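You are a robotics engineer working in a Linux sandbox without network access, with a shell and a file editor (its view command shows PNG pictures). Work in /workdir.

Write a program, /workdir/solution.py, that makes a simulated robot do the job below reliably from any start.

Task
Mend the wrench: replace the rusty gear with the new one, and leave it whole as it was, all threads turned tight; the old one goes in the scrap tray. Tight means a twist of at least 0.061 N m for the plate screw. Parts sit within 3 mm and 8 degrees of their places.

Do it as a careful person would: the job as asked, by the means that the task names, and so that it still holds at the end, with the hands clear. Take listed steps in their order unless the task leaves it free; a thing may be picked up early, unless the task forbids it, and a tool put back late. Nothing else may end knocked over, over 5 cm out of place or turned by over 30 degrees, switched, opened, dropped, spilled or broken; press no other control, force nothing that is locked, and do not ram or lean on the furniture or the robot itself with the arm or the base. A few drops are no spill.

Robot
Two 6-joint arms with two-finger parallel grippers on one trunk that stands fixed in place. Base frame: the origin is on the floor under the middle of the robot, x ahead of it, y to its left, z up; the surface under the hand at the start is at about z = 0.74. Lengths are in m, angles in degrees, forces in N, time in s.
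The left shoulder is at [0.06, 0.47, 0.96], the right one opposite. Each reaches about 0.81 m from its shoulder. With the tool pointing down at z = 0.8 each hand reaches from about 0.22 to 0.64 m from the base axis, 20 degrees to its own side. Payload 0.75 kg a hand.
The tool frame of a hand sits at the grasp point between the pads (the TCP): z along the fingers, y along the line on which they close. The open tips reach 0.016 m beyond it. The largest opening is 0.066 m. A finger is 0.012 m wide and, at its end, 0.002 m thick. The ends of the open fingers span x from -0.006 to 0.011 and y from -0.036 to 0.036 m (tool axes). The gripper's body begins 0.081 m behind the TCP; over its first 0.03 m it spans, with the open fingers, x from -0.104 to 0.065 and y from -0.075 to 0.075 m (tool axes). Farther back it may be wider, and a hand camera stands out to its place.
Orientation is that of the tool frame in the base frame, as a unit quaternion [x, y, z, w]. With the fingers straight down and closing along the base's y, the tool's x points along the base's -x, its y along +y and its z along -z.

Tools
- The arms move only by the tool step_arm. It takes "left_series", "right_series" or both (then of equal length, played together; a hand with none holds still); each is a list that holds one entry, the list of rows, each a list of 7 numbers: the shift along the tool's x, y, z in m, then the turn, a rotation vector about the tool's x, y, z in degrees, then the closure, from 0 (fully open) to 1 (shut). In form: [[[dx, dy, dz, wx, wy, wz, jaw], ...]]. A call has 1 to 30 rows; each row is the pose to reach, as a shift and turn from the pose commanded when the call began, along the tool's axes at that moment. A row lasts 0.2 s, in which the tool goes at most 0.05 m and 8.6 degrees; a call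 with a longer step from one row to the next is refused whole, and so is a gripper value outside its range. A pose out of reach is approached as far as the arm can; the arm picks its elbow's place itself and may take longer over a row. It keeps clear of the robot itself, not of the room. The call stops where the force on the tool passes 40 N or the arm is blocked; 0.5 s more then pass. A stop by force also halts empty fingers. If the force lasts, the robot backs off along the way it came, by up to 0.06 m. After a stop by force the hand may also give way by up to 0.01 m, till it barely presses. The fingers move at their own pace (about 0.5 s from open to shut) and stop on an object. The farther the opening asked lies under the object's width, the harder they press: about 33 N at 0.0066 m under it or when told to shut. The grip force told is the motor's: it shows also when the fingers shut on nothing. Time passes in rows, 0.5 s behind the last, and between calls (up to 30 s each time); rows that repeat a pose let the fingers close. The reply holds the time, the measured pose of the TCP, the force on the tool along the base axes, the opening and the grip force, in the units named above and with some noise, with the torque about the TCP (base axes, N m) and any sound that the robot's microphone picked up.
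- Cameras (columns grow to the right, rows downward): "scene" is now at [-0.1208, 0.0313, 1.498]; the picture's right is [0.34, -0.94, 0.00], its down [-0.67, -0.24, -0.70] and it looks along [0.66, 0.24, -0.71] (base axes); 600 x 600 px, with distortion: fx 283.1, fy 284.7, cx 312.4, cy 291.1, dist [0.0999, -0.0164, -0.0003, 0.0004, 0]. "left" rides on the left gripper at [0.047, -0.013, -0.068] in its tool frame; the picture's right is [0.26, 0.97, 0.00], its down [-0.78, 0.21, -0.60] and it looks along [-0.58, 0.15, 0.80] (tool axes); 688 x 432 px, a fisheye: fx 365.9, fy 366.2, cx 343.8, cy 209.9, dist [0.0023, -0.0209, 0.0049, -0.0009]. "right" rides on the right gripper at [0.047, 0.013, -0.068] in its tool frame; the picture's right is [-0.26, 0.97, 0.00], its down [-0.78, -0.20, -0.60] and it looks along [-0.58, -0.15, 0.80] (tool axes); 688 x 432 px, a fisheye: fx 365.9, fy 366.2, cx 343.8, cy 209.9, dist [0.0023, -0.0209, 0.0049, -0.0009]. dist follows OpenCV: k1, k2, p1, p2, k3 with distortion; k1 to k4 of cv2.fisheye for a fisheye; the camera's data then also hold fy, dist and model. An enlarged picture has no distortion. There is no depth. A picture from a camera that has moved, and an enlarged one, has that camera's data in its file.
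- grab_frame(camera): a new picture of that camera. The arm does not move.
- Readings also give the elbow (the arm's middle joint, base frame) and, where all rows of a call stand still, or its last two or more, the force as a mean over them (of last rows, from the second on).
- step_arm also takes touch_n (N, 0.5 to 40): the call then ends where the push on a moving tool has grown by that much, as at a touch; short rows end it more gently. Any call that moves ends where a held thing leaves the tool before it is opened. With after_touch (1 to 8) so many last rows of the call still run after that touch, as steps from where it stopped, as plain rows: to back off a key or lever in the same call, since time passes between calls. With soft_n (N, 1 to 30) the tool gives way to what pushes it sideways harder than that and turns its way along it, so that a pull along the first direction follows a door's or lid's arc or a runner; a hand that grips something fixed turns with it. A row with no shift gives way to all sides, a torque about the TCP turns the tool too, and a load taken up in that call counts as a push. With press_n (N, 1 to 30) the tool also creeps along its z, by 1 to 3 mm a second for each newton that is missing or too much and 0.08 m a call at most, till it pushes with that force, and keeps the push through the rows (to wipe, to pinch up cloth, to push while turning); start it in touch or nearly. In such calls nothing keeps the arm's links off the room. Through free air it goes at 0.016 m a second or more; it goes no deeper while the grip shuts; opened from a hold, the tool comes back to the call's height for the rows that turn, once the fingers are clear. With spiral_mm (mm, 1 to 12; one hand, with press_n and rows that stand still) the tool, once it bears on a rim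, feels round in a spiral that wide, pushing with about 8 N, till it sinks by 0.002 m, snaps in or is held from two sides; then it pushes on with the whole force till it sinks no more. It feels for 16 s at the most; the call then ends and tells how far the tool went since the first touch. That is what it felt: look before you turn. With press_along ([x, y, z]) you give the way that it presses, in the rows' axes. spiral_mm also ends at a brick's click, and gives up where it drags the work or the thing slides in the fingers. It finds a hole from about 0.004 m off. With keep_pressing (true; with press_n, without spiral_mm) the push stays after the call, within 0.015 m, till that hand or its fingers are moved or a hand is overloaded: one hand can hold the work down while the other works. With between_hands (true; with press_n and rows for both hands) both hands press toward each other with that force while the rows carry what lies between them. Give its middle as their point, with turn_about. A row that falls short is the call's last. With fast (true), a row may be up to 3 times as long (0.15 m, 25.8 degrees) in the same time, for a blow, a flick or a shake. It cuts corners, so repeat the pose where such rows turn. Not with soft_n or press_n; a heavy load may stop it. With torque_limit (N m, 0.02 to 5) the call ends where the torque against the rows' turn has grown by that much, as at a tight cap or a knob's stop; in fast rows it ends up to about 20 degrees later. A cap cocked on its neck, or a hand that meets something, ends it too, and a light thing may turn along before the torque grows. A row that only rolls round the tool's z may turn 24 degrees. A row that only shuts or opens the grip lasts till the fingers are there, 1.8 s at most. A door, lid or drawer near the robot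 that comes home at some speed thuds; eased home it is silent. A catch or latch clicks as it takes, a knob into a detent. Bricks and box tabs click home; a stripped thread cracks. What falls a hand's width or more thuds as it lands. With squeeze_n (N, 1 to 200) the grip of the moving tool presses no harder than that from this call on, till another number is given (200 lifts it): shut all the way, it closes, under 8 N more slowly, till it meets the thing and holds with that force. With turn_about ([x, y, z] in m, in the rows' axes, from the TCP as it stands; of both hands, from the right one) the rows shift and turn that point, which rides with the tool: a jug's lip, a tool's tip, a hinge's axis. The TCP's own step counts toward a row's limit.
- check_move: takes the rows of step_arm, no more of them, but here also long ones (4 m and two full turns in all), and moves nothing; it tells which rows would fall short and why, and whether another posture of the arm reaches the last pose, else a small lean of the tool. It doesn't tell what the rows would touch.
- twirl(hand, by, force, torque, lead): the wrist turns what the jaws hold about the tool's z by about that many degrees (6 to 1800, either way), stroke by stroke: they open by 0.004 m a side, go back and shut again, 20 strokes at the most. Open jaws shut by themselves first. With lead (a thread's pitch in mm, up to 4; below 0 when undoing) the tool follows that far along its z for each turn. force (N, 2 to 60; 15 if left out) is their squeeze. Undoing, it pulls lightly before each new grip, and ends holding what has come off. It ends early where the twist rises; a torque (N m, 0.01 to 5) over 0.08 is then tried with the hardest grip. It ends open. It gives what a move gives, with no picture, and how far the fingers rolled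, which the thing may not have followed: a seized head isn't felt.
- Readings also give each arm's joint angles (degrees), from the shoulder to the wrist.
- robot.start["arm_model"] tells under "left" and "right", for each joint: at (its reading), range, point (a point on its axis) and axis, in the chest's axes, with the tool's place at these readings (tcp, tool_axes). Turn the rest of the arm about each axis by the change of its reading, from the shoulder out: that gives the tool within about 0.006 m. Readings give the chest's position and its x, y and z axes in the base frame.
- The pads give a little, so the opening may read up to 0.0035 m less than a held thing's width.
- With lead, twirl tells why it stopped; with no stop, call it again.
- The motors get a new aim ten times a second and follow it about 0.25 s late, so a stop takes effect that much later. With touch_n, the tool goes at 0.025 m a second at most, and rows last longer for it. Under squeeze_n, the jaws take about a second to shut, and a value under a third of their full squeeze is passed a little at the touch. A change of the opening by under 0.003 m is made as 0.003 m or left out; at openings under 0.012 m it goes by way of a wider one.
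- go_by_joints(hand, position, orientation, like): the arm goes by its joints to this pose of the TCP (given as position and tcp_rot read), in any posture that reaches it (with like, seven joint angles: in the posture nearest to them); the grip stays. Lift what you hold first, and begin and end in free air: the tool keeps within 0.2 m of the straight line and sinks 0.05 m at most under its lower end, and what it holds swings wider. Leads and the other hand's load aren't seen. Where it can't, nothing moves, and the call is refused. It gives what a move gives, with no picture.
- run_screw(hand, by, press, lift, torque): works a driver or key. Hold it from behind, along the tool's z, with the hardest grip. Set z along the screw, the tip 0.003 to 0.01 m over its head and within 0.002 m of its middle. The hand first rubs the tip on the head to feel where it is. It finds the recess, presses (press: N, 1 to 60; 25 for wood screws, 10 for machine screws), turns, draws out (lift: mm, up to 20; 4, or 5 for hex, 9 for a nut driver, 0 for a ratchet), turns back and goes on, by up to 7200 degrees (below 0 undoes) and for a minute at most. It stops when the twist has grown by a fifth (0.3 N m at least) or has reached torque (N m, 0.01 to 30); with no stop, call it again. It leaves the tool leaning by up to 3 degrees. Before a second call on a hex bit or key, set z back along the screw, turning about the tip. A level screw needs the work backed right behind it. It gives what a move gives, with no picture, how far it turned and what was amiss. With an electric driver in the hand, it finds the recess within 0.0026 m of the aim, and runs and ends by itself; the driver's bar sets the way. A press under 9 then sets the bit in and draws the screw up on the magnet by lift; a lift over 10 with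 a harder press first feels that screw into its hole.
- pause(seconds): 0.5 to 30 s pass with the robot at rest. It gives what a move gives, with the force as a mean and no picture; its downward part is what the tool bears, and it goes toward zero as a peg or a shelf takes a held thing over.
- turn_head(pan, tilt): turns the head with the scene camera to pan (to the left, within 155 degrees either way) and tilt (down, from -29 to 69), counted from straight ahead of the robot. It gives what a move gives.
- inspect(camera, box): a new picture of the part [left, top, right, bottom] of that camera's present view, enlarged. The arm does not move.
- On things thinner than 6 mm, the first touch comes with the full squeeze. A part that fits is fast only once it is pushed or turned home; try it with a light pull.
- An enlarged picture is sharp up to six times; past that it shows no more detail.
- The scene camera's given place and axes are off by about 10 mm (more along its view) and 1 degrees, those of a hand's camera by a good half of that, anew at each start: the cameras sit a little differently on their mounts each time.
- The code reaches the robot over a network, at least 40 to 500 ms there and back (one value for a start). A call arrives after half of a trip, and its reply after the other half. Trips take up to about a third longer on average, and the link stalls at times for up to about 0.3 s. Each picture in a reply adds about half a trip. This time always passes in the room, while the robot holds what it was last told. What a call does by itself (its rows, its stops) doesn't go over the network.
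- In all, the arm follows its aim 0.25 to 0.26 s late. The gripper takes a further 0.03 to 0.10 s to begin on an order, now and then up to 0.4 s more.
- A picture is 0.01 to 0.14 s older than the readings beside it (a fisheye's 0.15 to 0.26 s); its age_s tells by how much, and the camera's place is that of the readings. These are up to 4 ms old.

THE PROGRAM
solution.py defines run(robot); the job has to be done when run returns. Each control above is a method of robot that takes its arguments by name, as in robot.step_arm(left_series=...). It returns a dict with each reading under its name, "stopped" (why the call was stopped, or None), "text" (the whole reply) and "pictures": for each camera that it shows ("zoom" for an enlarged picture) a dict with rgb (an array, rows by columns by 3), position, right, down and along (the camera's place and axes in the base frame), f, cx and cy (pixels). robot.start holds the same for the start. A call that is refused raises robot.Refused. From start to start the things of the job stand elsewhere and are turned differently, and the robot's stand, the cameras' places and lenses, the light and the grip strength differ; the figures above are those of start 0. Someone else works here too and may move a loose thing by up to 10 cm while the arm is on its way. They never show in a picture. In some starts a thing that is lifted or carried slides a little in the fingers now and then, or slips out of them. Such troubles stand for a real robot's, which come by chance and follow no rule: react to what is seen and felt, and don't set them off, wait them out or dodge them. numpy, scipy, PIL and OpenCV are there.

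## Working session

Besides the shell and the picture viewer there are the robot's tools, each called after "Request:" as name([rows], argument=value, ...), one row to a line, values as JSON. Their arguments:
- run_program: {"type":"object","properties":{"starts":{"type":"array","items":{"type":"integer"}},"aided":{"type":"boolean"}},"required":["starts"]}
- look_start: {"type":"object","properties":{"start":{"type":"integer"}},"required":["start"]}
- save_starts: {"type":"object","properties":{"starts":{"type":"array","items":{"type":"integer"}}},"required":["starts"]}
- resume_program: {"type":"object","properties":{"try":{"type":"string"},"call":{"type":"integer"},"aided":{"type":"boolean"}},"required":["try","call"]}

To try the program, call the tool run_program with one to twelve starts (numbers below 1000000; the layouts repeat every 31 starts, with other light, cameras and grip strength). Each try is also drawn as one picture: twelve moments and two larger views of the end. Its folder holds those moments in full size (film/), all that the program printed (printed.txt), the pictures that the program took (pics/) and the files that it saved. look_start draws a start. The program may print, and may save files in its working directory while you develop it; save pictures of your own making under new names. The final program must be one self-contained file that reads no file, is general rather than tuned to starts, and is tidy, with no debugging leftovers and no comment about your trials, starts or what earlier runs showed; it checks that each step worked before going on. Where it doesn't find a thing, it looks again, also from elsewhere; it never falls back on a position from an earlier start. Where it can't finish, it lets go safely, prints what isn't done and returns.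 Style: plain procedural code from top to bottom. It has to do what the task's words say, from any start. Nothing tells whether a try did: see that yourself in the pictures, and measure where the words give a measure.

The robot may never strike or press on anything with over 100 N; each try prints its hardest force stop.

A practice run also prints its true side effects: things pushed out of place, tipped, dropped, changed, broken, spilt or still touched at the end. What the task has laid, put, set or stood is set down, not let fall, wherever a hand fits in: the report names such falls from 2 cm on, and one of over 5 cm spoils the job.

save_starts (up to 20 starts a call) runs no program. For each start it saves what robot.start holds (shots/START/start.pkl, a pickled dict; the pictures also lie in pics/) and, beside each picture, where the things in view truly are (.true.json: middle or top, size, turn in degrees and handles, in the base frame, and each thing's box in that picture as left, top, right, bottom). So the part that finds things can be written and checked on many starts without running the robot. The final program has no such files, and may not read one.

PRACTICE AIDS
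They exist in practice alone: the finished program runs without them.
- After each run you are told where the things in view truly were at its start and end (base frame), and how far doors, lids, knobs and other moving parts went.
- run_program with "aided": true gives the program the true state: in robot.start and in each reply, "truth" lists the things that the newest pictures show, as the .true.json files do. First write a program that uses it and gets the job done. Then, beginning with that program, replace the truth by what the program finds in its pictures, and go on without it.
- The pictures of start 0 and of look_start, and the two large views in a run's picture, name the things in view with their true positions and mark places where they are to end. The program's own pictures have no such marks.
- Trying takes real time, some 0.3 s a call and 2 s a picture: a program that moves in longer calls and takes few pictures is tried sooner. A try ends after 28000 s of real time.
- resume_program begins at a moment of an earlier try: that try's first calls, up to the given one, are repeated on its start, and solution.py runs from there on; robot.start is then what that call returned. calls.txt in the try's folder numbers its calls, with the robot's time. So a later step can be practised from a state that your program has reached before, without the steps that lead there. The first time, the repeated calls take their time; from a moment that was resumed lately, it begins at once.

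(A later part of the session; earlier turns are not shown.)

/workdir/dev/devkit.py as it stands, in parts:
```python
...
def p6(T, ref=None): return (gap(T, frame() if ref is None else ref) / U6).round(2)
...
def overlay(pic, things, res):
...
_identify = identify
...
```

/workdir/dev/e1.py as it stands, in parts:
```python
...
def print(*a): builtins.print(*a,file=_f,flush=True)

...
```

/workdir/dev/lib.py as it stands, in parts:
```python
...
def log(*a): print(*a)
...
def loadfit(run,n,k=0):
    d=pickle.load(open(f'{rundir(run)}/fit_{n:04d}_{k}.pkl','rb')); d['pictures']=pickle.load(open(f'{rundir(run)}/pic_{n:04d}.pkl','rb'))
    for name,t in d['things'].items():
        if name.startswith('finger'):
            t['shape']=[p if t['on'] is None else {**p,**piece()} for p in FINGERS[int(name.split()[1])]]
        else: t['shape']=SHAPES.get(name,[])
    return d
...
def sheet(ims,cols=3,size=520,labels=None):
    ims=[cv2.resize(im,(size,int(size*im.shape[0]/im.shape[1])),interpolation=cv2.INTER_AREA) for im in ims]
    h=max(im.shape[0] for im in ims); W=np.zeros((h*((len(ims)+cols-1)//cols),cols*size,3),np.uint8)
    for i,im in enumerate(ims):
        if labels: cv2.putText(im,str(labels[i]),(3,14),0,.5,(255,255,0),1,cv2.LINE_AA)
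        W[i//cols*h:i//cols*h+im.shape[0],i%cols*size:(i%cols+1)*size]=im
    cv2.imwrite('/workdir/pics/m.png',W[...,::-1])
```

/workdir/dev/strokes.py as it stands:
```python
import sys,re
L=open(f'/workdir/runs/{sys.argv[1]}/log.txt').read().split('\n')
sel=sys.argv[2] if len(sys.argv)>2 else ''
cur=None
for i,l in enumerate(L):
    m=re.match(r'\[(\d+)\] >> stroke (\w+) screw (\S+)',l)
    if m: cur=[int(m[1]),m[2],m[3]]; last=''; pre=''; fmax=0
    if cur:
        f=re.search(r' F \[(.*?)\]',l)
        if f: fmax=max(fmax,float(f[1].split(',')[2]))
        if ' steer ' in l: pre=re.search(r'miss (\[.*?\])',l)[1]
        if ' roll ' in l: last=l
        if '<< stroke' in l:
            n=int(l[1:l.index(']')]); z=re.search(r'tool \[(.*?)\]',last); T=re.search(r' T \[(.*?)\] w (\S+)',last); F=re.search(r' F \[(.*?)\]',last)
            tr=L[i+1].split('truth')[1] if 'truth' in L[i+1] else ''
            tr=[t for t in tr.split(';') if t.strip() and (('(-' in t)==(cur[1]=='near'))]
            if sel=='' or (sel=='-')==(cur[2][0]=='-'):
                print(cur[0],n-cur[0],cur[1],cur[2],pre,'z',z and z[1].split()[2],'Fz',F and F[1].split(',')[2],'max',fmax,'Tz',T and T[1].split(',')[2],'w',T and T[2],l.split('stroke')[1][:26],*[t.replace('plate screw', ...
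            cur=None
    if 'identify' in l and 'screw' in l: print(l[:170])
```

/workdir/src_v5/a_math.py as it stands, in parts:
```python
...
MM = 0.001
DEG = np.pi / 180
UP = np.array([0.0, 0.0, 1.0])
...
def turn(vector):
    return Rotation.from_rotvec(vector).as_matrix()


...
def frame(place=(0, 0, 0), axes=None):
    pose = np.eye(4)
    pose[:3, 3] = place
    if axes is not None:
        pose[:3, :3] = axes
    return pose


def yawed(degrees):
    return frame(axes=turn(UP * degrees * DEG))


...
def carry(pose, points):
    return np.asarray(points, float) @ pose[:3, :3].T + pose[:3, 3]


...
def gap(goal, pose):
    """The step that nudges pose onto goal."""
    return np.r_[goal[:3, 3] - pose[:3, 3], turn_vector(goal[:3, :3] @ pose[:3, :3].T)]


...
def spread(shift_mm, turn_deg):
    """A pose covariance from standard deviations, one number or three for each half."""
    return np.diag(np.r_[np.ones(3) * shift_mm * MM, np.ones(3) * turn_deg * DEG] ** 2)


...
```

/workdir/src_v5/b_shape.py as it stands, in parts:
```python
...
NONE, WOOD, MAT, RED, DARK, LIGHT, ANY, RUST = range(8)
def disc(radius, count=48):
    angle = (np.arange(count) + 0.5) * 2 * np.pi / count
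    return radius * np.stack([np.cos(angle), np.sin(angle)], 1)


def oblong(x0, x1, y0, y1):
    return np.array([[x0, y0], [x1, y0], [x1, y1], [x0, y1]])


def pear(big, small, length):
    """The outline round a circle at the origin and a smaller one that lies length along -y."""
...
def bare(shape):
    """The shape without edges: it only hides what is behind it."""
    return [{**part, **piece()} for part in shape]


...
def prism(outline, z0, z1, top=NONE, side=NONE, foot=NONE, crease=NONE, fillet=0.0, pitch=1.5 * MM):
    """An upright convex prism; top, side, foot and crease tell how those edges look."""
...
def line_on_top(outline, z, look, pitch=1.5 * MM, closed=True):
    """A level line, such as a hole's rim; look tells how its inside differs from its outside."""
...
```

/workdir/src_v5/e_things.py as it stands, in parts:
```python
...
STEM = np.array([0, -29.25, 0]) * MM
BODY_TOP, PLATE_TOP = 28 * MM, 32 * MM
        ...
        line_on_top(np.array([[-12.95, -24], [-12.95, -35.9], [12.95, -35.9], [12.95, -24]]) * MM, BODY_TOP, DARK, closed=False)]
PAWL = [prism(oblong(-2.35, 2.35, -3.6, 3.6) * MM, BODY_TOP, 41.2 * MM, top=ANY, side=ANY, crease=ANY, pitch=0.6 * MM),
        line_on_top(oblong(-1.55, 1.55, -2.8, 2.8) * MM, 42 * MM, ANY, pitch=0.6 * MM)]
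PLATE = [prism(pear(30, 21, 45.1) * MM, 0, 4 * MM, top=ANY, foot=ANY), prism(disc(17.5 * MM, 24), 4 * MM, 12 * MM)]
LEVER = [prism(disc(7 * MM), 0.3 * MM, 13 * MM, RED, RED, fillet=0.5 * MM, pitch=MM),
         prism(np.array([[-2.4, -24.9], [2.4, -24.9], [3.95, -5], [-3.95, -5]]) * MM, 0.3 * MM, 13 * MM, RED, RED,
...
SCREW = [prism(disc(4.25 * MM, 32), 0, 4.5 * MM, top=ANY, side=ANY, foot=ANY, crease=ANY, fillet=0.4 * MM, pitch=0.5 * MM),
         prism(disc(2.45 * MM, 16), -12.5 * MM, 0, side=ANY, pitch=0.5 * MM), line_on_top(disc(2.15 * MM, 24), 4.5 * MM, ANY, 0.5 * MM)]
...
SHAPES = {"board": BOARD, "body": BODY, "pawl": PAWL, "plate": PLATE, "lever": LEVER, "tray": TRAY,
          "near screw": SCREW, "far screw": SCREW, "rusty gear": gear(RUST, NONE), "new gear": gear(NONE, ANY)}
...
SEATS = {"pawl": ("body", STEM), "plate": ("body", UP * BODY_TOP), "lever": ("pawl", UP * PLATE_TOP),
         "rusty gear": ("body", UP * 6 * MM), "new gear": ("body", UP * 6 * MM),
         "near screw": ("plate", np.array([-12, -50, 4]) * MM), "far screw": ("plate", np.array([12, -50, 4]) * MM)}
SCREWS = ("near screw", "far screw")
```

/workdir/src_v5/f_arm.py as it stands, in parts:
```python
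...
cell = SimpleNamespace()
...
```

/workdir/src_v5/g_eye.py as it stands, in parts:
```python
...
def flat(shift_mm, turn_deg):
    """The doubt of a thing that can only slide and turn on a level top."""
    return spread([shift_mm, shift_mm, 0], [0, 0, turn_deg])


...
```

View /workdir/pics/m.png

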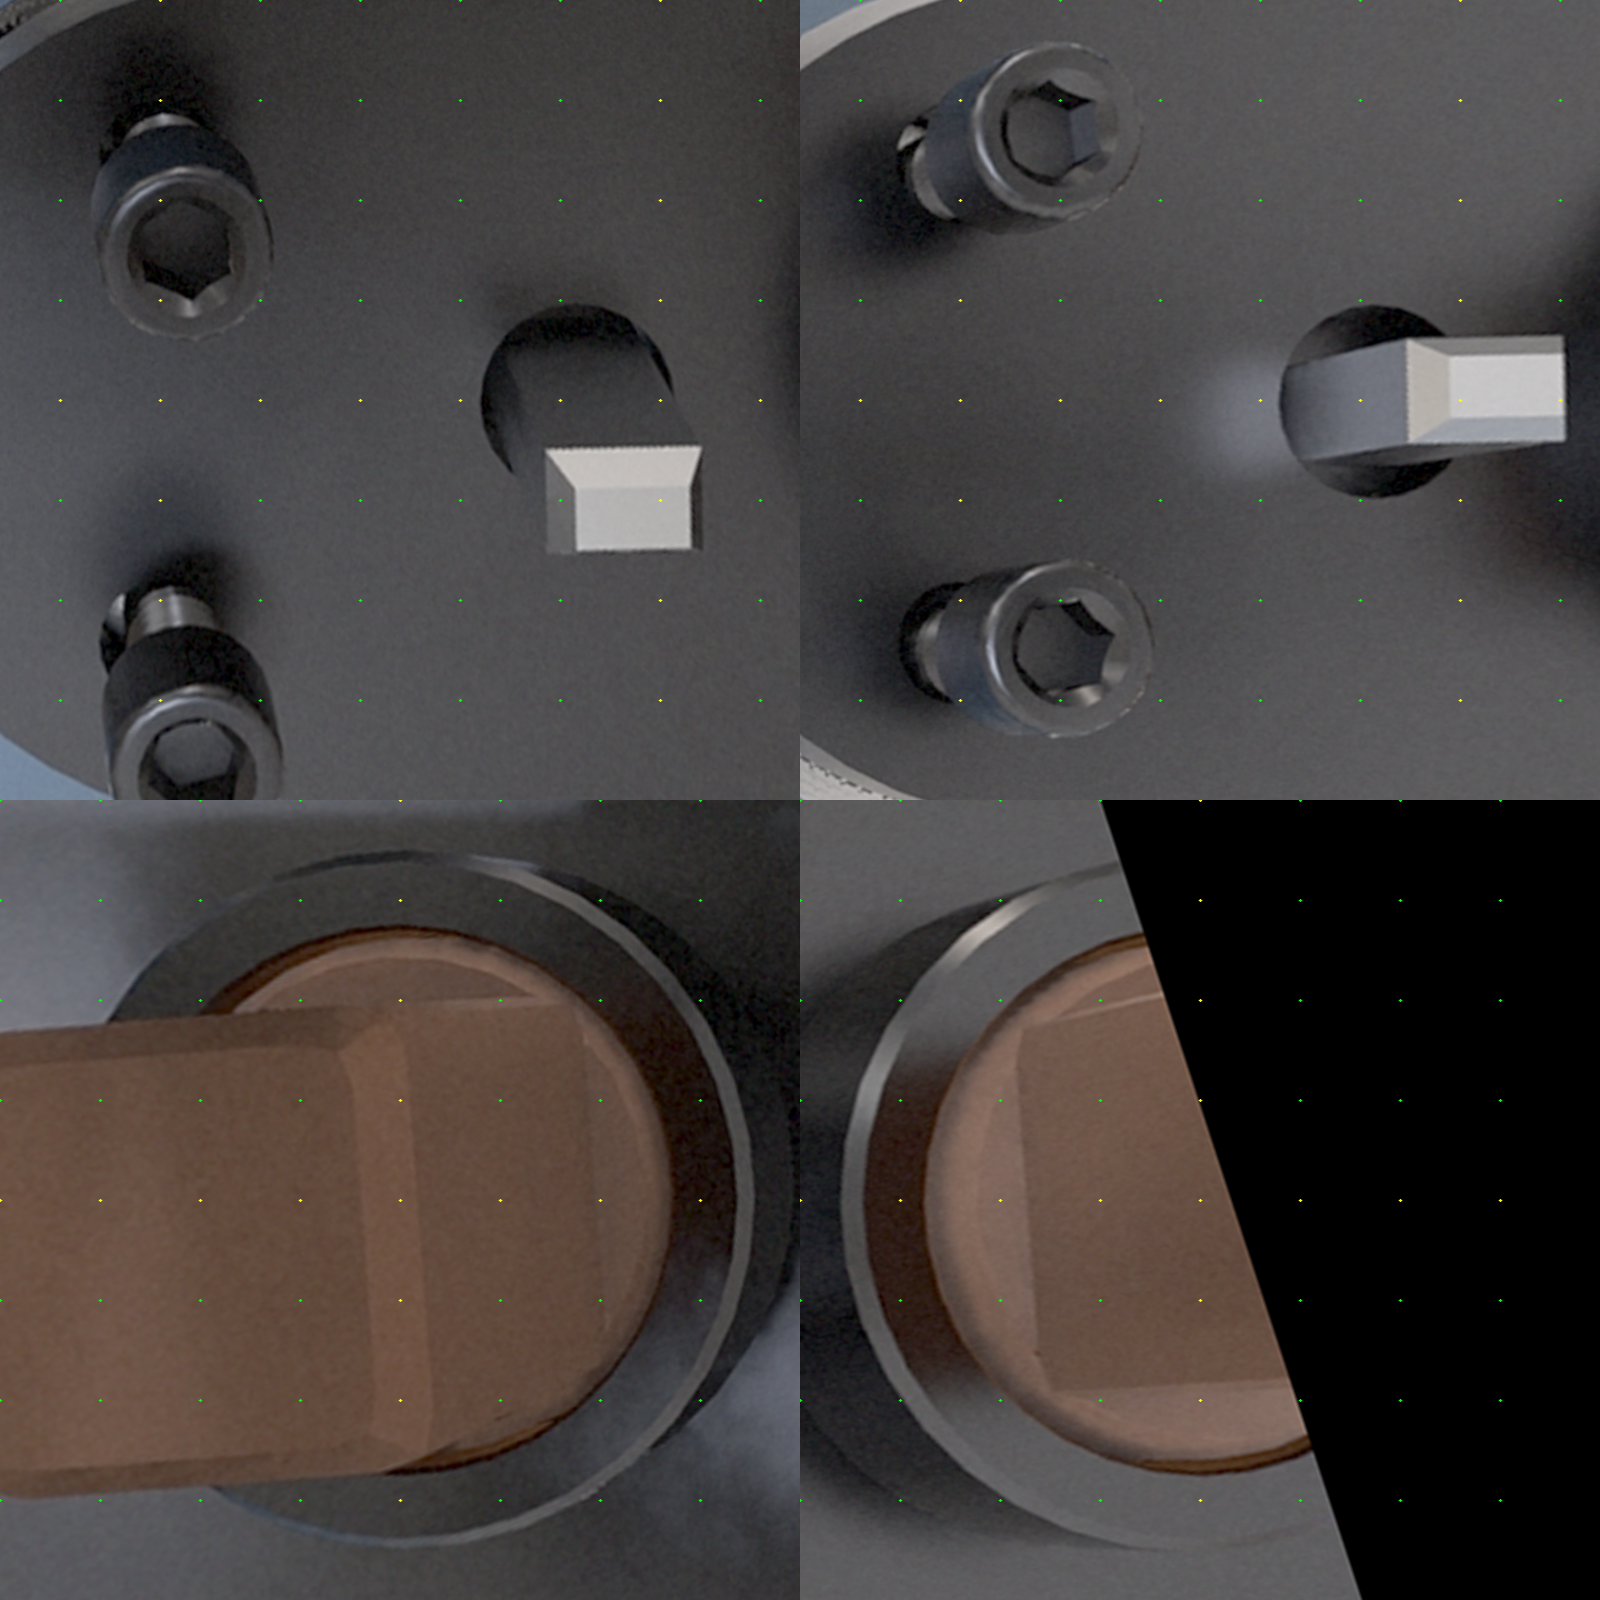

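```bash
cd /workdir && cat > dev/t51.py <<'E'
exec(open('/workdir/dev/lib.py').read())
import re
pairs=[]
for f in sorted(glob.glob('/workdir/runs/0[23]*/log.txt')):
    run=f.split('/')[-2]; fits=[]
    for l in open(f):
        m=re.match(r'\[(\d+)\] fit ',l)
        if m: fits.append(int(m[1]))
        if 'identify pawl' in l and len(fits)>1: pairs.append((run,fits[-2],fits[-1]))
v=sys.argv[1]
if v!='old':
    SHAPES['pawl']=[prism(oblong(-2.42, 2.42, -3.6, 3.6) * MM, BODY_TOP, 40.5 * MM, side=ANY, crease=ANY, top=ANY, pitch=0.6 * MM),
        prism(oblong(-1.43, 1.43, -2.62, 2.62) * MM, 41.9*MM, 42 * MM, top=ANY,crease=ANY, pitch=0.6 * MM)]
    k={'any':ANY,'dark':DARK}[v]
    SHAPES['plate']=[prism(pear(30, 21, 45.1) * MM, 0, 4 * MM, top=k, foot=ANY), prism(disc(17.5 * MM, 24), 4 * MM, 12 * MM),
       line_on_top(disc(4.75*MM,48)+STEM[:2],4*MM,DARK,.6*MM), line_on_top(disc(13.75*MM,64),12*MM,ANY)]
for run,a,b in pairs:
    if len(sys.argv)>2 and run not in sys.argv[2:]: continue
    views=[];R=[]
    for n in (a,b):
        d=loadfit(run,n)
        for s in SCREWS:
            if s in d['things'] and v!='old': d['things'][s]['shape']=bare(SCREW)
        if R:
            for k in ('body','plate'): d['things'][k]['pose']=R[0][k]['pose']
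        r=fit(d['pictures'],d['things']); R.append(r); views.append({**d['pictures'][-1],'eye':r['camera']['pose']})
    cell.places={k:(t['on'],r[k]['pose']) for k,t in d['things'].items() if k in SHAPES}
    tool_pose=lambda:frame(UP); log=lambda *a:None
    out=[]
    f0=fit
    for name in ('pawl',)+SCREWS:
        hole = SEATS[name][1]
        guesses = [frame(hole + UP * height * MM) for height in (0, 2.5, 5, 8.5)]
        guesses += [frame(hole - UP * 3.7 * MM, turn([*axis, 0])) @ frame(UP * 12.5 * MM) for lean, count in ((13, 6), (26, 10), (39, 14)) for axis in disc(lean * DEG, count)]
        RR=[]
        def fit(p,t):
            r=f0(p,t); RR.append(r[name]); return r
        if name=='pawl': _identify("pawl", "body", [frame(STEM) @ yawed(yaw) for yaw in (-10, 0, 10)], flat(0.7, 4), views)
        else: _identify(name,'plate',guesses,spread(.8,4),views)
        fit=f0; r=max(RR,key=lambda r:r['shown']*(r['share']-.4))
        out.append('%d%% %s'%(100*r['share'],(p6(r['pose'])-np.r_[hole/MM,0,0,0])[[0,1,5] if name=='pawl' else slice(0,5)].round(1)))
    print(run[1:3]+run[9:],a,'pl',[int(100*r['plate']['share']) for r in R],'d',(carry(R[0]['body']['pose']@R[0]['plate']['pose'],[0,-.05,0])-carry(R[1]['body']['pose']@R[1]['plate']['pose'],[0,-.05,0]))[:2].__mul__(1000).round(1),*out,flush=True)
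E
(python3 dev/t51.py old > /tmp/o1.txt &  python3 dev/t51.py dark > /tmp/o2.txt; wait); cat /tmp/o1.txt; echo; cat /tmp/o2.txt
```

```text
230 195 pl [90, 88] d [ 0.4 -0.4] 63% [0.5 0.2 0.3] 67% [ 0.2 -0.3  5.  -0.6 -0.5] 69% [ 0.6 -0.8  4.9 -0.2 -3.7]
233 218 pl [89, 92] d [ 0.  -0.4] 68% [-0.  -0.2 -1. ] 62% [-0.5  0.   5.2 -1.1  0.2] 71% [-0.6 -0.4  5.1 -1.4 -0.4]
236 208 pl [84, 94] d [ 0.4 -0.4] 78% [ 0.3 -0.3 -0.6] 77% [-0.7 -0.5  5.1 -0.4 -1.9] 68% [-0.9 -0.6  5.1 -1.4  0.8]

230 195 pl [92, 90] d [0.  0.1] 86% [ 0.5  0.2 -0.7] 65% [ 0.   0.1  4.9 -0.9 -0.3] 72% [ 0.1 -0.4  4.9 -1.1  1. ]
233 218 pl [90, 93] d [-0.1 -0.1] 85% [-0.  -0.1 -0.7] 66% [-0.5  0.2  4.9 -0.6 -0.7] 71% [-0.6 -0.3  4.8 -2.  -0.3]
236 208 pl [83, 94] d [ 0.2 -0.1] 79% [ 0.3 -0.1 -0.9] 74% [-0.8 -0.3  4.7 -0.8 -1. ] 70% [-0.9 -0.2  4.8  1.1  1. ]Traceback (most recent call last):
  File "/workdir/dev/t51.py", line 21, in <module>
    d=loadfit(run,n)
  File "<string>", line 22, in loadfit
FileNotFoundError: [Errno 2] No such file or directory: '/workdir/runs/028_start0/fit_3222_0.pkl'
Traceback (most recent call last):
  File "/workdir/dev/t51.py", line 21, in <module>
    d=loadfit(run,n)
  File "<string>", line 22, in loadfit
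FileNotFoundError: [Errno 2] No such file or directory: '/workdir/runs/028_start0/fit_3222_0.pkl'
```

```bash
cd /workdir && sed -i "s#^    if len(sys.argv)>2 and run not in sys.argv\[2:\]: continue#    if (len(sys.argv)>2 and run not in sys.argv[2:]) or not all(os.path.exists(f'runs/{run}/{k}.pkl') for n in (a,b) for k in (f'fit_{n:04d}_0',f'pic_{n:04d}')): continue#" dev/t51.py && (python3 dev/t51.py old > /tmp/o1.txt &  python3 dev/t51.py dark > /tmp/o2.txt; wait); tail -n +4 /tmp/o1.txt; echo; tail -n +4 /tmp/o2.txt
```

```text
300 340 pl [1, 4] d [-0.2 -0.4] 10% [-0.4  0.  12. ] 20% [ -7.4   4.2   5.4 -16.9 -29.5] 17% [ -7.6   2.8   4.3 -13.7 -34.6]
300 600 pl [0, 4] d [ 1.2 -0.8] 12% [-0.8 -0.1 13. ] 18% [ -5.4   3.2   6.7 -14.1 -18.6] 14% [ -3.3   0.2   8.8   2.7 -16.2]
300 853 pl [1, 3] d [0.3 0.2] 9% [-0.   0.2 10. ] 16% [ -4.8   5.6   5.4 -26.8 -20.7] 18% [ -6.7   0.1   5.8   1.4 -43.4]
300 1095 pl [1, 3] d [ 0.1 -0.3] 15% [ 0.8  0.  14.7] 14% [ -6.9   3.3   5.2 -15.5 -37.4] 18% [ -6.9  -0.8   5.4  -2.8 -40.8]
301 282 pl [93, 95] d [ 0.1 -0.1] 60% [ 0.1 -0.2 -0.1] 75% [-0.1  0.2  4.9 -0.8  0.1] 76% [-0.  -0.   4.9 -0.3  1.4]
301 486 pl [76, 89] d [-0.  -0.1] 69% [ 0.2 -0.1 -1. ] 73% [-0.1  0.2  5.   0.3 -0.6] 78% [-0.1  0.4  5.  -0.5  0.1]
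301 855 pl [91, 95] d [ 0.2 -0.1] 70% [ 0.3 -0.4  0.1] 68% [-0.5  0.1  0.3 -1.8  2.1] 77% [-0.3  0.4  0.2 -0.3 -1.3]
302 300 pl [67, 88] d [ 0.3 -0.2] 43% [-0.2  0.  -0.1] 49% [ -0.2   6.7   6.1 -38.4  -2.7] 78% [ 1.3  1.   3.5 -1.   3.2]
302 492 pl [93, 91] d [ 0.1 -0. ] 58% [ 0.1  0.3 -0.8] 68% [ 0.4  0.2  4.9 -1.   0.9] 72% [0.5 0.8 4.9 0.  1.2]
303 309 pl [90, 94] d [-0.1 -0.2] 63% [ 0.5 -0.2 -0.6] 70% [-0.4 -0.   5.  -0.6 -0.4] 65% [-0.4 -0.1  4.9 -1.3  0.7]
305 304 pl [91, 96] d [ 0.4 -0.4] 72% [ 0.3 -0.2 -0.7] 62% [-0.1 -0.6  5.4 -2.7  2. ] 69% [-0.1 -0.4  5.2 -0.2  0.8]
305 491 pl [94, 93] d [ 0.3 -0.2] 68% [ 0.3 -0.1 -0.9] 74% [-0.7  0.4  5.1 -1.7  0.9] 68% [-0.6  0.5  5.2  0.8 -0.4]
305 841 pl [89, 95] d [ 0.2 -0.2] 66% [ 0.2 -0.1 -1.2] 72% [-0.6  0.2  0.4 -0.3 -0.8] 70% [-0.8  0.3  0.4  0.   0.9]

300 340 pl [3, 3] d [ 1.  -0.5] 11% [-0.3  0.5 13.2] 19% [ -6.7   4.1   5.9 -16.2 -30.4] 15% [ -6.6   2.8   5.3 -13.1 -35.3]
300 600 pl [1, 2] d [ 0.8 -0.3] 12% [ 0.4 -0.4  1.1] 17% [ -6.8   2.8   5.4 -16.4 -36.2] 17% [ -7.   -2.3   6.5  18.8 -37.2]
300 853 pl [1, 1] d [-0.   0.4] 10% [-0.3  0.4 -0.3] 14% [ -4.9   6.5   5.3 -28.  -21.5] 17% [ -7.3   0.4   5.9   1.4 -43.8]
300 1095 pl [0, 2] d [ 0.2 -0.3] 9% [ 0.4  0.5 15.6] 16% [ -7.1   3.6   5.6 -14.1 -34. ] 17% [ -7.2   0.2   6.   -1.5 -41.6]
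301 282 pl [92, 94] d [0. 0.] 96% [ 0.1 -0.  -0.1] 74% [-0.2  0.2  4.8 -1.3  0.5] 74% [-0.   0.1  4.8 -1.   1.1]
301 486 pl [90, 88] d [0.1 0.1] 96% [ 0.2 -0.1 -0.6] 71% [-0.2  0.9  4.8  0.2 -0.4] 78% [-0.2  1.   4.7 -1.4  0.4]
301 855 pl [92, 88] d [0.  0.1] 95% [ 0.3 -0.2 -0.2] 67% [-0.6  0.2  0.  -1.9  1.4] 76% [-0.3  0.5 -0.1 -0.4 -1.4]
302 300 pl [73, 87] d [-0.7  0.7] 52% [-0.5  0.1 -1. ] 69% [ -0.2   6.    5.1 -39.7  -2. ] 73% [1.4 1.3 3.6 2.3 1.8]
302 492 pl [92, 92] d [-0.   0.1] 92% [ 0.   0.1 -0.2] 67% [ 0.3  0.3  4.7 -1.6  1.2] 72% [0.5 1.  4.6 0.9 1.2]
303 309 pl [92, 92] d [-0.1 -0.1] 85% [ 0.4 -0.1  0.4] 69% [-0.4  0.1  4.9 -0.7 -0.3] 66% [-0.5 -0.   4.8 -1.2  0.5]
305 304 pl [91, 95] d [ 0.2 -0.3] 72% [ 0.3 -0.2  0.3] 62% [-0.1 -0.5  5.3 -2.4  1.8] 69% [-0.1 -0.2  5.1 -0.   0.9]
305 491 pl [89, 86] d [0.1 0.1] 88% [ 0.3  0.  -0.2] 73% [-0.8  0.5  4.8 -2.4  1.7] 69% [-0.6  0.6  4.8 -0.8 -0.3]
305 841 pl [89, 88] d [ 0.1 -0.1] 86% [ 0.3 -0.1 -0.3] 73% [-0.6  0.3  0.2 -0.3 -0.8] 71% [-0.7  0.4  0.2 -0.5  1.4]
```

```bash
cd /workdir && cat > dev/t52.py <<'E'
exec(open('/workdir/dev/lib.py').read())
D=[]
for f in sorted(glob.glob('runs/030_*/pic_*.pkl')):
    p=pickle.load(open(f,'rb'))
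    if len(p)==2: D.append((np.linalg.norm(np.array(p[0]['position'])-p[1]['position'])/MM,f,p[0].get('age_s'),p[1].get('age_s')))
D.sort(reverse=True); print(len(D)); [print(d) for d in D[:6]]; print([d for d in D if 'start2/pic_0300' in d[1]]); print({k:v for k,v in p[1].items() if k!='rgb'})
SHAPES['pawl']=[prism(oblong(-2.42, 2.42, -3.6, 3.6) * MM, BODY_TOP, 40.5 * MM, side=ANY, crease=ANY, top=ANY, pitch=0.6 * MM),
        prism(oblong(-1.43, 1.43, -2.62, 2.62) * MM, 41.9*MM, 42 * MM, top=ANY,crease=ANY, pitch=0.6 * MM)]
SHAPES['plate']=[prism(pear(30, 21, 45.1) * MM, 0, 4 * MM, top=DARK, foot=ANY), prism(disc(17.5 * MM, 24), 4 * MM, 12 * MM),
       line_on_top(disc(4.75*MM,48)+STEM[:2],4*MM,DARK,.6*MM), line_on_top(disc(13.75*MM,64),12*MM,ANY)]
ims=[]
for n in (300,303):
    d=loadfit('030_start2',n)
    for s in SCREWS: d['things'][s]['shape']=bare(SCREW)
    r=fit(d['pictures'],d['things']); print({k:(p6(v['pose']),round(v['share'],2)) for k,v in r.items() if k in ('body','plate','pawl','board')})
    ims+=[overlay(p,d['things'],r) for p in d['pictures']]
sheet([ims[0],ims[2],ims[1],ims[3]],2,780)
E
python3 dev/t52.py
```

```text
143
(np.float64(0.2828427124746026), 'runs/030_start1/pic_0858.pkl', 0.2, 0.211)
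(np.float64(0.10000000000000286), 'runs/030_start1/pic_0385.pkl', 0.203, 0.194)
(np.float64(0.09999999999998899), 'runs/030_start5/pic_0361.pkl', 0.205, 0.232)
(np.float64(0.09999999999998899), 'runs/030_start5/pic_0304.pkl', 0.211, 0.225)
(np.float64(0.09999999999998899), 'runs/030_start5/pic_0054.pkl', 0.206, 0.233)
(np.float64(0.09999999999998899), 'runs/030_start2/pic_0558.pkl', 0.227, 0.225)
[(np.float64(0.0), 'runs/030_start2/pic_0300.pkl', 0.207, 0.209)]
{'position': array([0.33, 0.08, 0.94]), 'right': array([-0.23,  0.97, -0.03]), 'down': array([0.78, 0.21, 0.59]), 'along': array([ 0.58,  0.11, -0.81]), 'f': 759.3, 'cx': 545.4, 'cy': 521.8, 'age_s': 0.203}
{'board': (array([0., 0., 0., 0., 0., 0.]), np.float64(0.91)), 'body': (array([-1.3 ,  1.4 ,  0.  ,  0.  ,  0.  , -0.13]), np.float64(0.87)), 'pawl': (array([  0.  , -29.25,   0.  ,   0.  ,   0.  ,   0.  ]), np.float64(0.41)), 'plate': (array([-0.57, -0.3 , 28.  ,  0.  ,  0.  , -1.28]), np.float64(0.73))}
{'board': (array([0., 0., 0., 0., 0., 0.]), np.float64(0.95)), 'body': (array([-0.55,  0.65,  0.  ,  0.  ,  0.  , -0.09]), np.float64(0.98)), 'pawl': (array([  0.  , -29.25,   0.  ,   0.  ,   0.  ,   0.  ]), np.float64(0.47)), 'plate': (array([-0.45, -0.26, 28.  ,  0.  ,  0.  , -1.54]), np.float64(0.87))}
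```

View /workdir/pics/m.png

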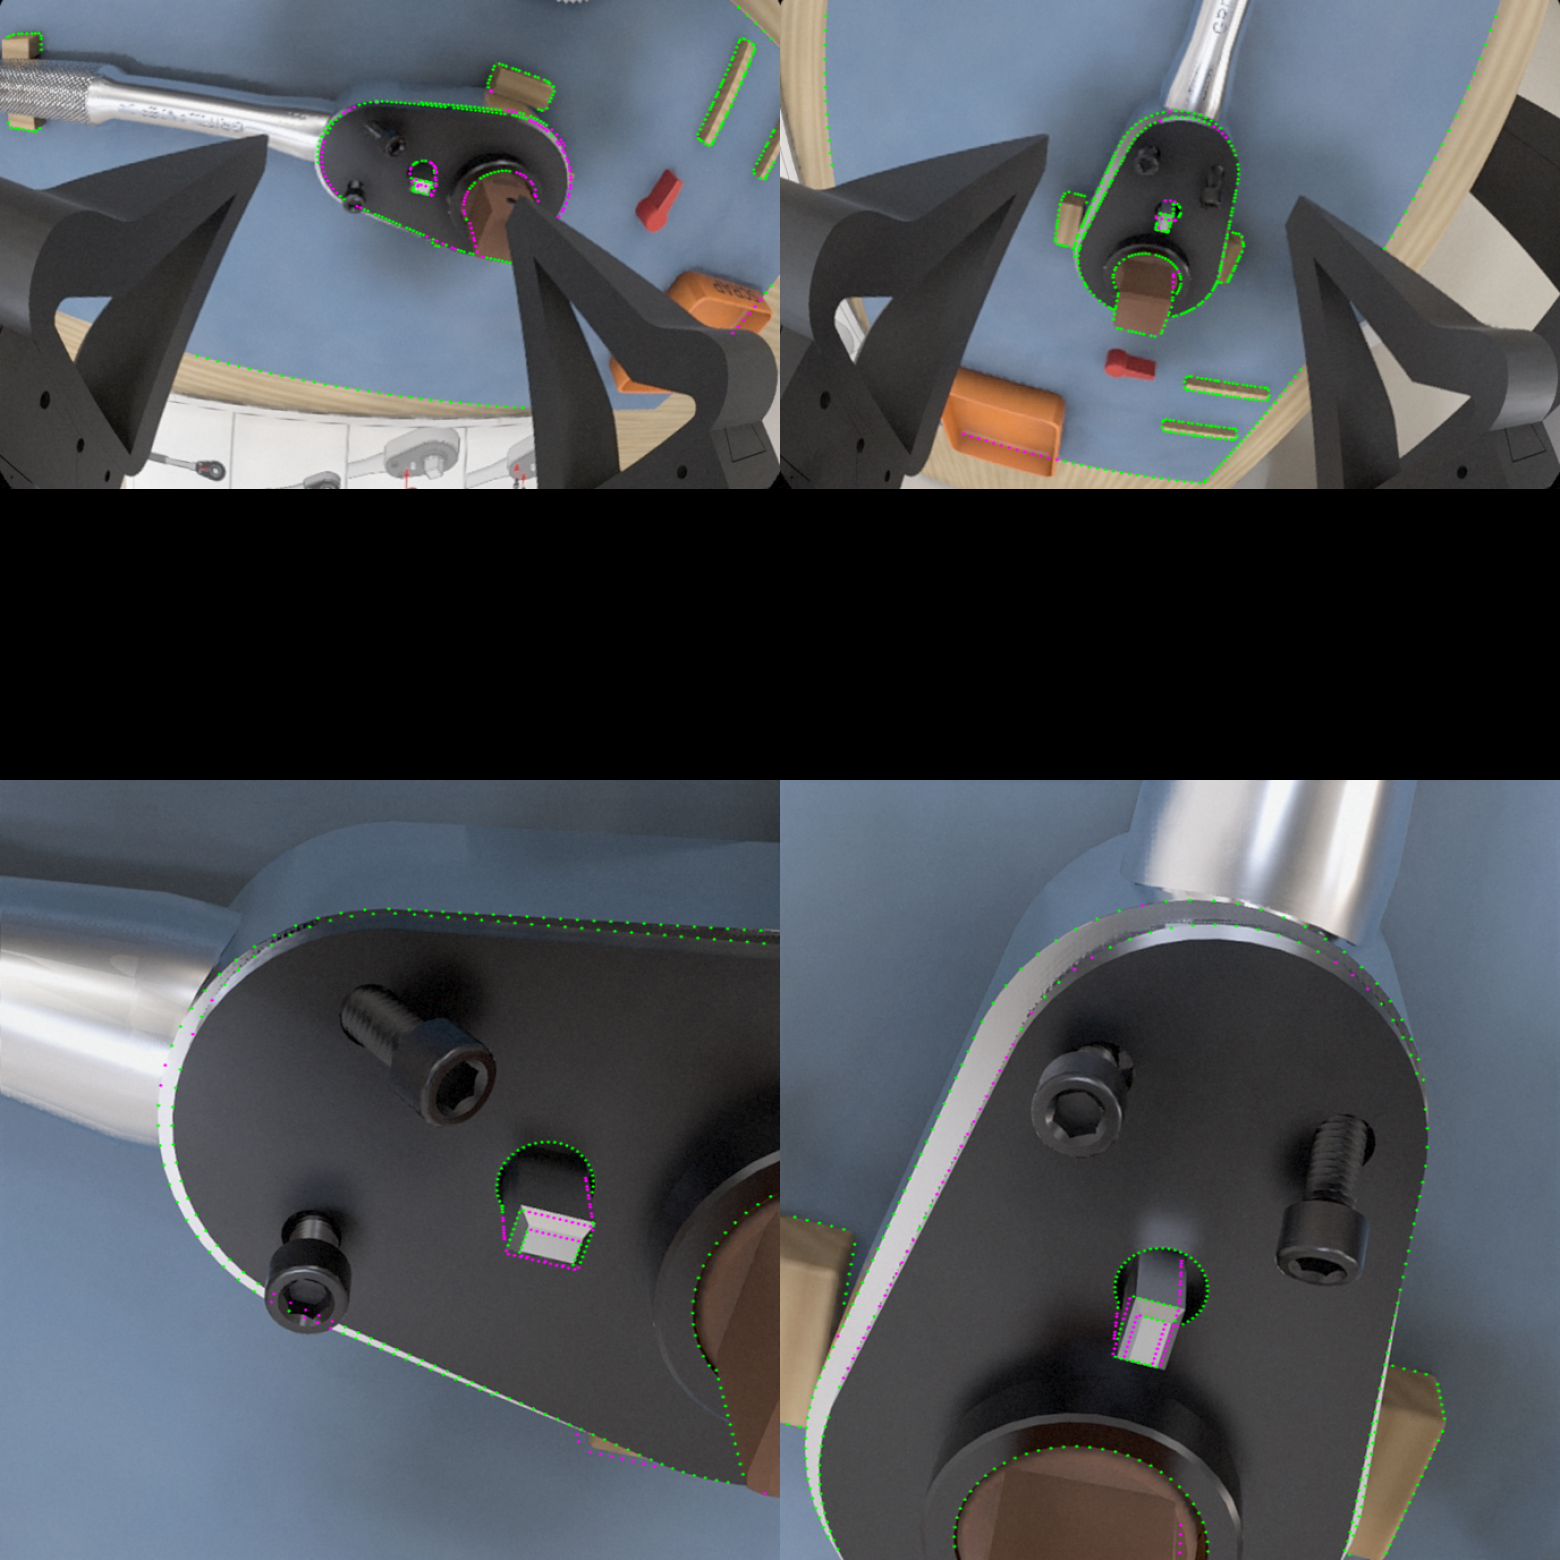

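```bash
cd /workdir && python3 - <<'E'
import re
s=open('src/e_things.py').read()
s=s.replace('''PAWL = [prism(oblong(-2.35, 2.35, -3.6, 3.6) * MM, BODY_TOP, 41.2 * MM, top=ANY, side=ANY, crease=ANY, pitch=0.6 * MM),
        line_on_top(oblong(-1.55, 1.55, -2.8, 2.8) * MM, 42 * MM, ANY, pitch=0.6 * MM)]
PLATE = [prism(pear(30, 21, 45.1) * MM, 0, 4 * MM, top=ANY, foot=ANY), prism(disc(17.5 * MM, 24), 4 * MM, 12 * MM)]
''','''PAWL = [prism(oblong(-2.42, 2.42, -3.6, 3.6) * MM, BODY_TOP, 40.5 * MM, top=ANY, side=ANY, crease=ANY, pitch=0.6 * MM),
        line_on_top(oblong(-1.43, 1.43, -2.62, 2.62) * MM, 42 * MM, ANY, pitch=0.6 * MM)]
PLATE = [prism(pear(30, 21, 45.1) * MM, 0, 4 * MM, top=DARK, foot=ANY), prism(disc(17.5 * MM, 24), 4 * MM, 12 * MM),
         line_on_top(disc(4.75 * MM) + STEM[:2], 4 * MM, DARK, 0.6 * MM), line_on_top(disc(13.75 * MM), 12 * MM, ANY)]
''')
open('src/e_things.py','w').write(s)
E
cat > dev/t53.py <<'E'
exec(open('/workdir/dev/lib.py').read())
for run in ('030_start2','030_start1','030_start5'):
  for f in sorted(glob.glob(f'runs/{run}/pic_*.pkl')):
    n=int(f[-8:-4]); d=loadfit(run,n)
    if len(d['pictures'])<2: continue
    r=fit(d['pictures'][:1],d['things'])
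    if r.get('plate',{}).get('shown',0)<60: continue
    T={k:{**t,'pose':r[k]['pose'],'doubt':spread(0,0)} for k,t in d['things'].items()}
    T['camera']['doubt']=spread(0,.5)
    r2=fit(d['pictures'][1:],T); a,b=d['pictures']
    print(run,n,(r['camera']['pose'][:3,:3].T@gap(r2['camera']['pose'],r['camera']['pose'])[3:]/DEG).round(2),b['rgb'].shape[:2],np.abs(np.array(a['along'])-b['along']).max().round(4),b['f'],b['cx'],b['cy'])
E
python3 dev/t53.py
```

```text
030_start2 12 [ 0.03 -0.03 -0.04] (688, 688) 0.0 746.5 -109.5 619.3
030_start2 15 [ 0.03 -0.05 -0.04] (688, 688) 0.0 747.6 376.6 527.2
030_start2 18 [-0.  -0.1  0.1] (688, 688) 0.0 724.3 449.7 524.6
030_start2 21 [ 0.03 -0.03 -0.01] (688, 688) 0.0 670.4 371.9 482.5
030_start2 26 [-0.   -0.06  0.04] (688, 688) 0.0 655.8 356.2 471.8
030_start2 63 [-0.03 -0.11  0.04] (688, 688) 0.0001 543.6 328.2 403.5
030_start2 300 [-0.09 -0.51  0.2 ] (688, 688) 0.0004 1317.3 373.6 566.9
030_start2 303 [ 0.02 -0.05 -0.16] (688, 688) 0.0 1361.6 341.1 535.5
030_start2 492 [ 0.05 -0.03  0.03] (688, 688) 0.0001 1327.6 339.1 563.6
030_start2 495 [ 0.02 -0.09  0.13] (688, 688) 0.0 1372.5 359.8 531.2
030_start2 500 [ 0.   -0.07  0.09] (688, 688) 0.0 753.0 380.3 484.5
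030_start2 519 [-0.   -0.05  0.02] (688, 688) 0.0 654.2 365.8 380.4
030_start1 12 [0.04 0.02 0.1 ] (688, 688) 0.0001 682.6 -111.7 605.1
030_start1 15 [ 0.03 -0.06  0.03] (688, 688) 0.0 727.8 395.2 518.9
030_start1 18 [ 0.02 -0.08  0.03] (688, 688) 0.0 700.6 462.2 512.1
030_start1 21 [ 0.02 -0.06  0.01] (688, 688) 0.0 641.3 363.5 464.8
030_start1 26 [-0.   -0.05  0.  ] (688, 688) 0.0 644.4 352.2 464.3
030_start1 60 [ 0.06 -0.06 -0.  ] (688, 688) 0.0 522.4 344.6 390.1
030_start1 282 [ 0.05 -0.09  0.  ] (688, 688) 0.0 1263.3 366.7 607.7
030_start1 285 [ 0.02 -0.18 -0.2 ] (688, 688) 0.0001 1275.8 420.5 582.1
030_start1 290 [ 0.03 -0.06  0.03] (688, 688) 0.0 704.8 382.1 498.6
030_start1 306 [ 0.02 -0.06 -0.03] (688, 688) 0.0 599.9 379.6 412.2
030_start1 442 [ 0.04 -0.06  0.06] (688, 688) 0.0 698.4 404.6 501.6
030_start1 455 [-0.05 -0.02  0.01] (688, 688) 0.0001 605.1 380.0 426.6
030_start1 486 [ 0.1  -0.18 -0.03] (688, 688) 0.0 1266.4 347.2 599.6
030_start1 489 [ 0.08 -0.08  0.01] (688, 688) 0.0 1289.7 403.2 570.0
030_start1 855 [ 0.1  -0.12  0.16] (688, 688) 0.0 1270.6 337.1 608.4
030_start1 858 [ 0.06 -0.18 -0.07] (688, 688) 0.0002 1283.3 402.9 590.4
030_start1 862 [ 0.02 -0.08  0.03] (688, 688) 0.0 892.7 354.4 609.7
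030_start1 866 [ 0.08 -0.06  0.03] (688, 688) 0.0 639.0 364.7 463.3
030_start1 878 [ 0.05 -0.03  0.01] (688, 688) 0.0 522.4 346.9 390.2
030_start1 908 [ 0.04 -0.09 -0.  ] (688, 688) 0.0 843.4 524.7 596.7
030_start5 12 [ 0.03 -0.03 -0.01] (688, 688) 0.0 649.2 -91.8 589.7
030_start5 15 [ 0.01 -0.06  0.01] (688, 688) 0.0 649.5 403.2 472.7
030_start5 18 [ 0.01 -0.08  0.04] (688, 688) 0.0 623.4 480.6 472.4
030_start5 21 [ 0.02 -0.05  0.01] (688, 688) 0.0 569.7 391.1 422.9
030_start5 26 [-0.   -0.06  0.01] (688, 688) 0.0 537.7 366.6 401.3
030_start5 304 [-0.02  0.16  0.11] (688, 688) 0.0001 1131.5 382.6 505.6
030_start5 307 [-0.02 -0.08  0.04] (688, 688) 0.0 1164.9 443.3 484.4
030_start5 312 [ 0.03 -0.05  0.09] (688, 688) 0.0 605.8 402.3 446.6
030_start5 327 [0.14 0.   0.03] (688, 688) 0.0001 483.0 394.4 344.7
030_start5 448 [ 0.06 -0.06  0.15] (688, 688) 0.0001 609.9 392.2 425.1
030_start5 460 [ 0.02 -0.05  0.01] (688, 688) 0.0 494.4 386.1 349.3
030_start5 491 [ 0.06 -0.19 -0.02] (688, 688) 0.0001 1133.1 355.8 522.8
030_start5 494 [ 0.02 -0.07  0.05] (688, 688) 0.0 1195.6 417.0 453.4
030_start5 841 [ 0.07 -0.11  0.16] (688, 688) 0.0 1132.3 375.2 504.0
030_start5 844 [ 0.04 -0.06  0.12] (688, 688) 0.0001 1161.4 439.3 487.6
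030_start5 848 [ 0.04 -0.05  0.01] (688, 688) 0.0 801.7 382.7 559.3
030_start5 852 [ 0.04 -0.05  0.03] (688, 688) 0.0 550.8 363.3 409.3
030_start5 867 [ 0.01 -0.04 -0.02] (688, 688) 0.0 428.4 373.7 332.7
030_start5 899 [ 0.03 -0.08  0.04] (688, 688) 0.0 759.3 545.4 521.8
```

```bash
cd /workdir && python3 dev/strokes.py 030_start5 + | cut -c1-175; grep -h "STOP" runs/030_start5/log.txt | tail -3 | cut -c1-250
```

```text
[307] identify near screw True 34 guesses 3.2s [2 1 0 3] [36. 23.  6. -5.] [-12.09 -50.64   9.35  -2.67   2.04   0.6 ] 62%/164
[307] identify far screw True 34 guesses 2.9s [2 1 8 3] [50. 48. 17. 10.] [ 11.93 -50.39   9.22  -0.16   0.81  -0.19] 69%/169
[494] identify near screw True 34 guesses 3.0s [2 1 0 3] [55. 28. 16.  7.] [-12.73 -49.58   9.1   -1.68   0.94  -0.03] 74%/158
[494] identify far screw True 34 guesses 3.1s [2 1 3 8] [48. 29. 11.  6.] [ 11.36 -49.53   9.19   0.76  -0.44   0.14] 68%/166
494 12 near 255 [-0.3  0.2  1.2] z 48.4 Fz  4.8 max 4.8 Tz  0.14 w 0.0067  (True, None)   (-12 -50 24) y-99 t0
507 10 near 255 [ 0.2 -0.4  1. ] z 48.21 Fz  4.1 max 4.1 Tz  0.1 w 0.0067  (True, None)   (-12 -50 24) y19 t0
518 9 near 255 [ 0.7 -0.1  0.5] z 48.59 Fz  6.1 max 6.1 Tz  0.14 w 0.007  (True, None)   (-12 -49 23) y134 t0
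528 10 near 255 [ 0.2 -0.5  0.3] z 48.6 Fz  4.4 max 4.4 Tz  0.09 w 0.007  (True, None)   (-12 -49 23) y-106 t0
539 10 near 255 [ 0.6 -0.6  1.2] z 48.31 Fz  5.7 max 5.7 Tz  0.09 w 0.007  (True, None)   (-12 -49 22) y15 t0
550 9 near 255 [ 0.3 -0.5  0.7] z 48.26 Fz  4.8 max 4.8 Tz  0.08 w 0.007  (True, None)   (-12 -49 22) y131 t0
560 10 near 255 [-0.1 -0.7  0.8] z 48.59 Fz  2.3 max 2.3 Tz  -0.12 w 0.0072  (True, 'stopped in row 11   (-12 -49 21) y-71 t0
571 11 near 255 [-0.8 -0.1 -0.4] z 49.31 Fz  6.5 max 6.5 Tz  0.14 w 0.0067  (True, None)   (-12 -50 21) y33 t0
583 9 near 255 [ 0.4 -0.7  1. ] z 48.53 Fz  5.5 max 5.5 Tz  0.06 w 0.0067  (True, None)   (-12 -49 20) y145 t0
593 8 near 255 [-0.3  0.2  0.6] z 49.15 Fz  0.6 max 2.45 Tz  -0.15 w 0.0067  (True, 'stopped in row 7    (-12 -50 20) y129 t0
602 9 near 255 [ 0.7  0.2 -0.2] z 50.59 Fz  1.3 max 2.45 Tz  -0.03 w 0.0064  (True, 'stopped in row 4    (-12 -49 20) y123 t0
612 8 near 80 [1.  0.  1.1] z 48.47 Fz  4.2 max 4.2 Tz  0.18 w 0.007  (True, None)   (-12 -49 20) y122 t0
621 11 near 80 [ 1.2 -0.5  1.2] z 48.6 Fz  0.6 max 3.14 Tz  0.21 w 0.007  (True, None)   (-12 -49 20) y122 t0
633 7 near 80 [ 0.9 -0.6  1.4] z 48.56 Fz  0.0 max 2.17 Tz  0.19 w 0.007  (True, None)   (-12 -49 20) y122 t0
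641 9 near 80 [ 0.5 -0.3 -0.3] z 50.37 Fz  1.1 max 2.49 Tz  0.28 w 0.0064  (True, None)   (-12 -49 20) y120 t0
651 10 near 80 [ 0.7 -0.6  1.3] z 48.37 Fz  1.2 max 2.95 Tz  0.16 w 0.0067  (True, None)   (-12 -49 20) y120 t0
662 11 far 255 [ 0.3 -0.1  0.8] z 48.61 Fz  2.5 max 2.78 Tz  0.06 w 0.007  (True, None)   (12 -49 24) y-108 t0
674 10 far 255 [ 0.5 -0.6  1.4] z 48.41 Fz  3.0 max 3.13 Tz  0.1 w 0.007  (True, None)   (12 -49 24) y13 t0
685 10 far 255 [-0.4 -0.6  1.3] z 48.49 Fz  5.0 max 6.45 Tz  0.09 w 0.007  (True, None)   (12 -49 23) y137 t0
696 8 far 255 [-0.2 -0.1 -0.1] z 49.38 Fz  4.1 max 4.1 Tz  0.07 w 0.007  (True, None)   (12 -50 23) y-107 t0
705 9 far 255 [ 0.4 -0.4  1.1] z 48.39 Fz  2.8 max 2.8 Tz  0.06 w 0.007  (True, None)   (12 -49 22) y12 t0
715 12 far 255 [-0.6  0.2 -0.1] z 48.7 Fz  6.5 max 6.5 Tz  0.12 w 0.0072  (True, None)   (12 -50 22) y118 t0
728 8 far 255 [-0.4 -0.8  1.3] z 48.3 Fz  8.4 max 8.4 Tz  0.09 w 0.007  (True, None)   (12 -50 21) y-141 t0
737 9 far 255 [ 0.5 -1.1  1.3] z 48.6 Fz  5.3 max 5.3 Tz  0.13 w 0.0067  (True, None)   (12 -49 20) y-33 t0
747 10 far 255 [ 1.1 -0.8  1.2] z 48.46 Fz  -0.2 max 2.32 Tz  0.14 w 0.0072  (True, None)   (12 -49 20) y118 t0
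758 8 far 255 [ 0.   0.  -0.4] z 49.84 Fz  0.3 max 2.13 Tz  -0.14 w 0.007  (True, 'stopped in row 4    (12 -49 20) y118 t0
767 11 far 255 [-0.1 -0.2  1.3] z 48.51 Fz  -0.2 max 2.63 Tz  -0.12 w 0.007  (True, 'stopped in row 5    (12 -49 20) y118 t0
779 12 far 80 [0.7 0.1 1.5] z 48.66 Fz  0.2 max 2.67 Tz  0.26 w 0.0067  (True, None)   (12 -49 20) y118 t0
792 11 far 80 [-0.7  0.   0.7] z 48.98 Fz  0.6 max 2.59 Tz  0.18 w 0.0067  (True, None)   (12 -49 20) y117 t0
804 9 far 80 [ 0.7 -0.3  0. ] z 48.7 Fz  2.2 max 2.4 Tz  0.19 w 0.0067  (True, None)   (12 -49 20) y117 t0
814 11 far 80 [0.2 1.1 1.2] z 48.46 Fz  0.9 max 3.16 Tz  0.14 w 0.0067  (True, None)   (12 -49 20) y117 t0
826 10 far 80 [ 0.5 -0.9  1.2] z 48.58 Fz  0.4 max 3.67 Tz  0.18 w 0.0067  (True, None)   (12 -49 20) y116 t0
[844] identify near screw True 34 guesses 3.1s [0 1 2 8] [ 50.  48. -11. -21.] [-12.63 -49.78   4.36  -0.32  -0.84   0.61] 72%/154
[844] identify far screw True 34 guesses 3.4s [1 0 2 9] [ 49.  47. -15. -23.] [ 11.24 -49.71   4.36   0.01   0.89   0.61] 70%/162
[610] step_arm STOP stopped in row 4 (left hand): the torque grew by the amount asked; the commanded pose is now the measured one []
[765] step_arm STOP stopped in row 4 (left hand): the torque grew by the amount asked; the commanded pose is now the measured one []
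[777] step_arm STOP stopped in row 5 (left hand): the torque grew by the amount asked; the commanded pose is now the measured one []
```

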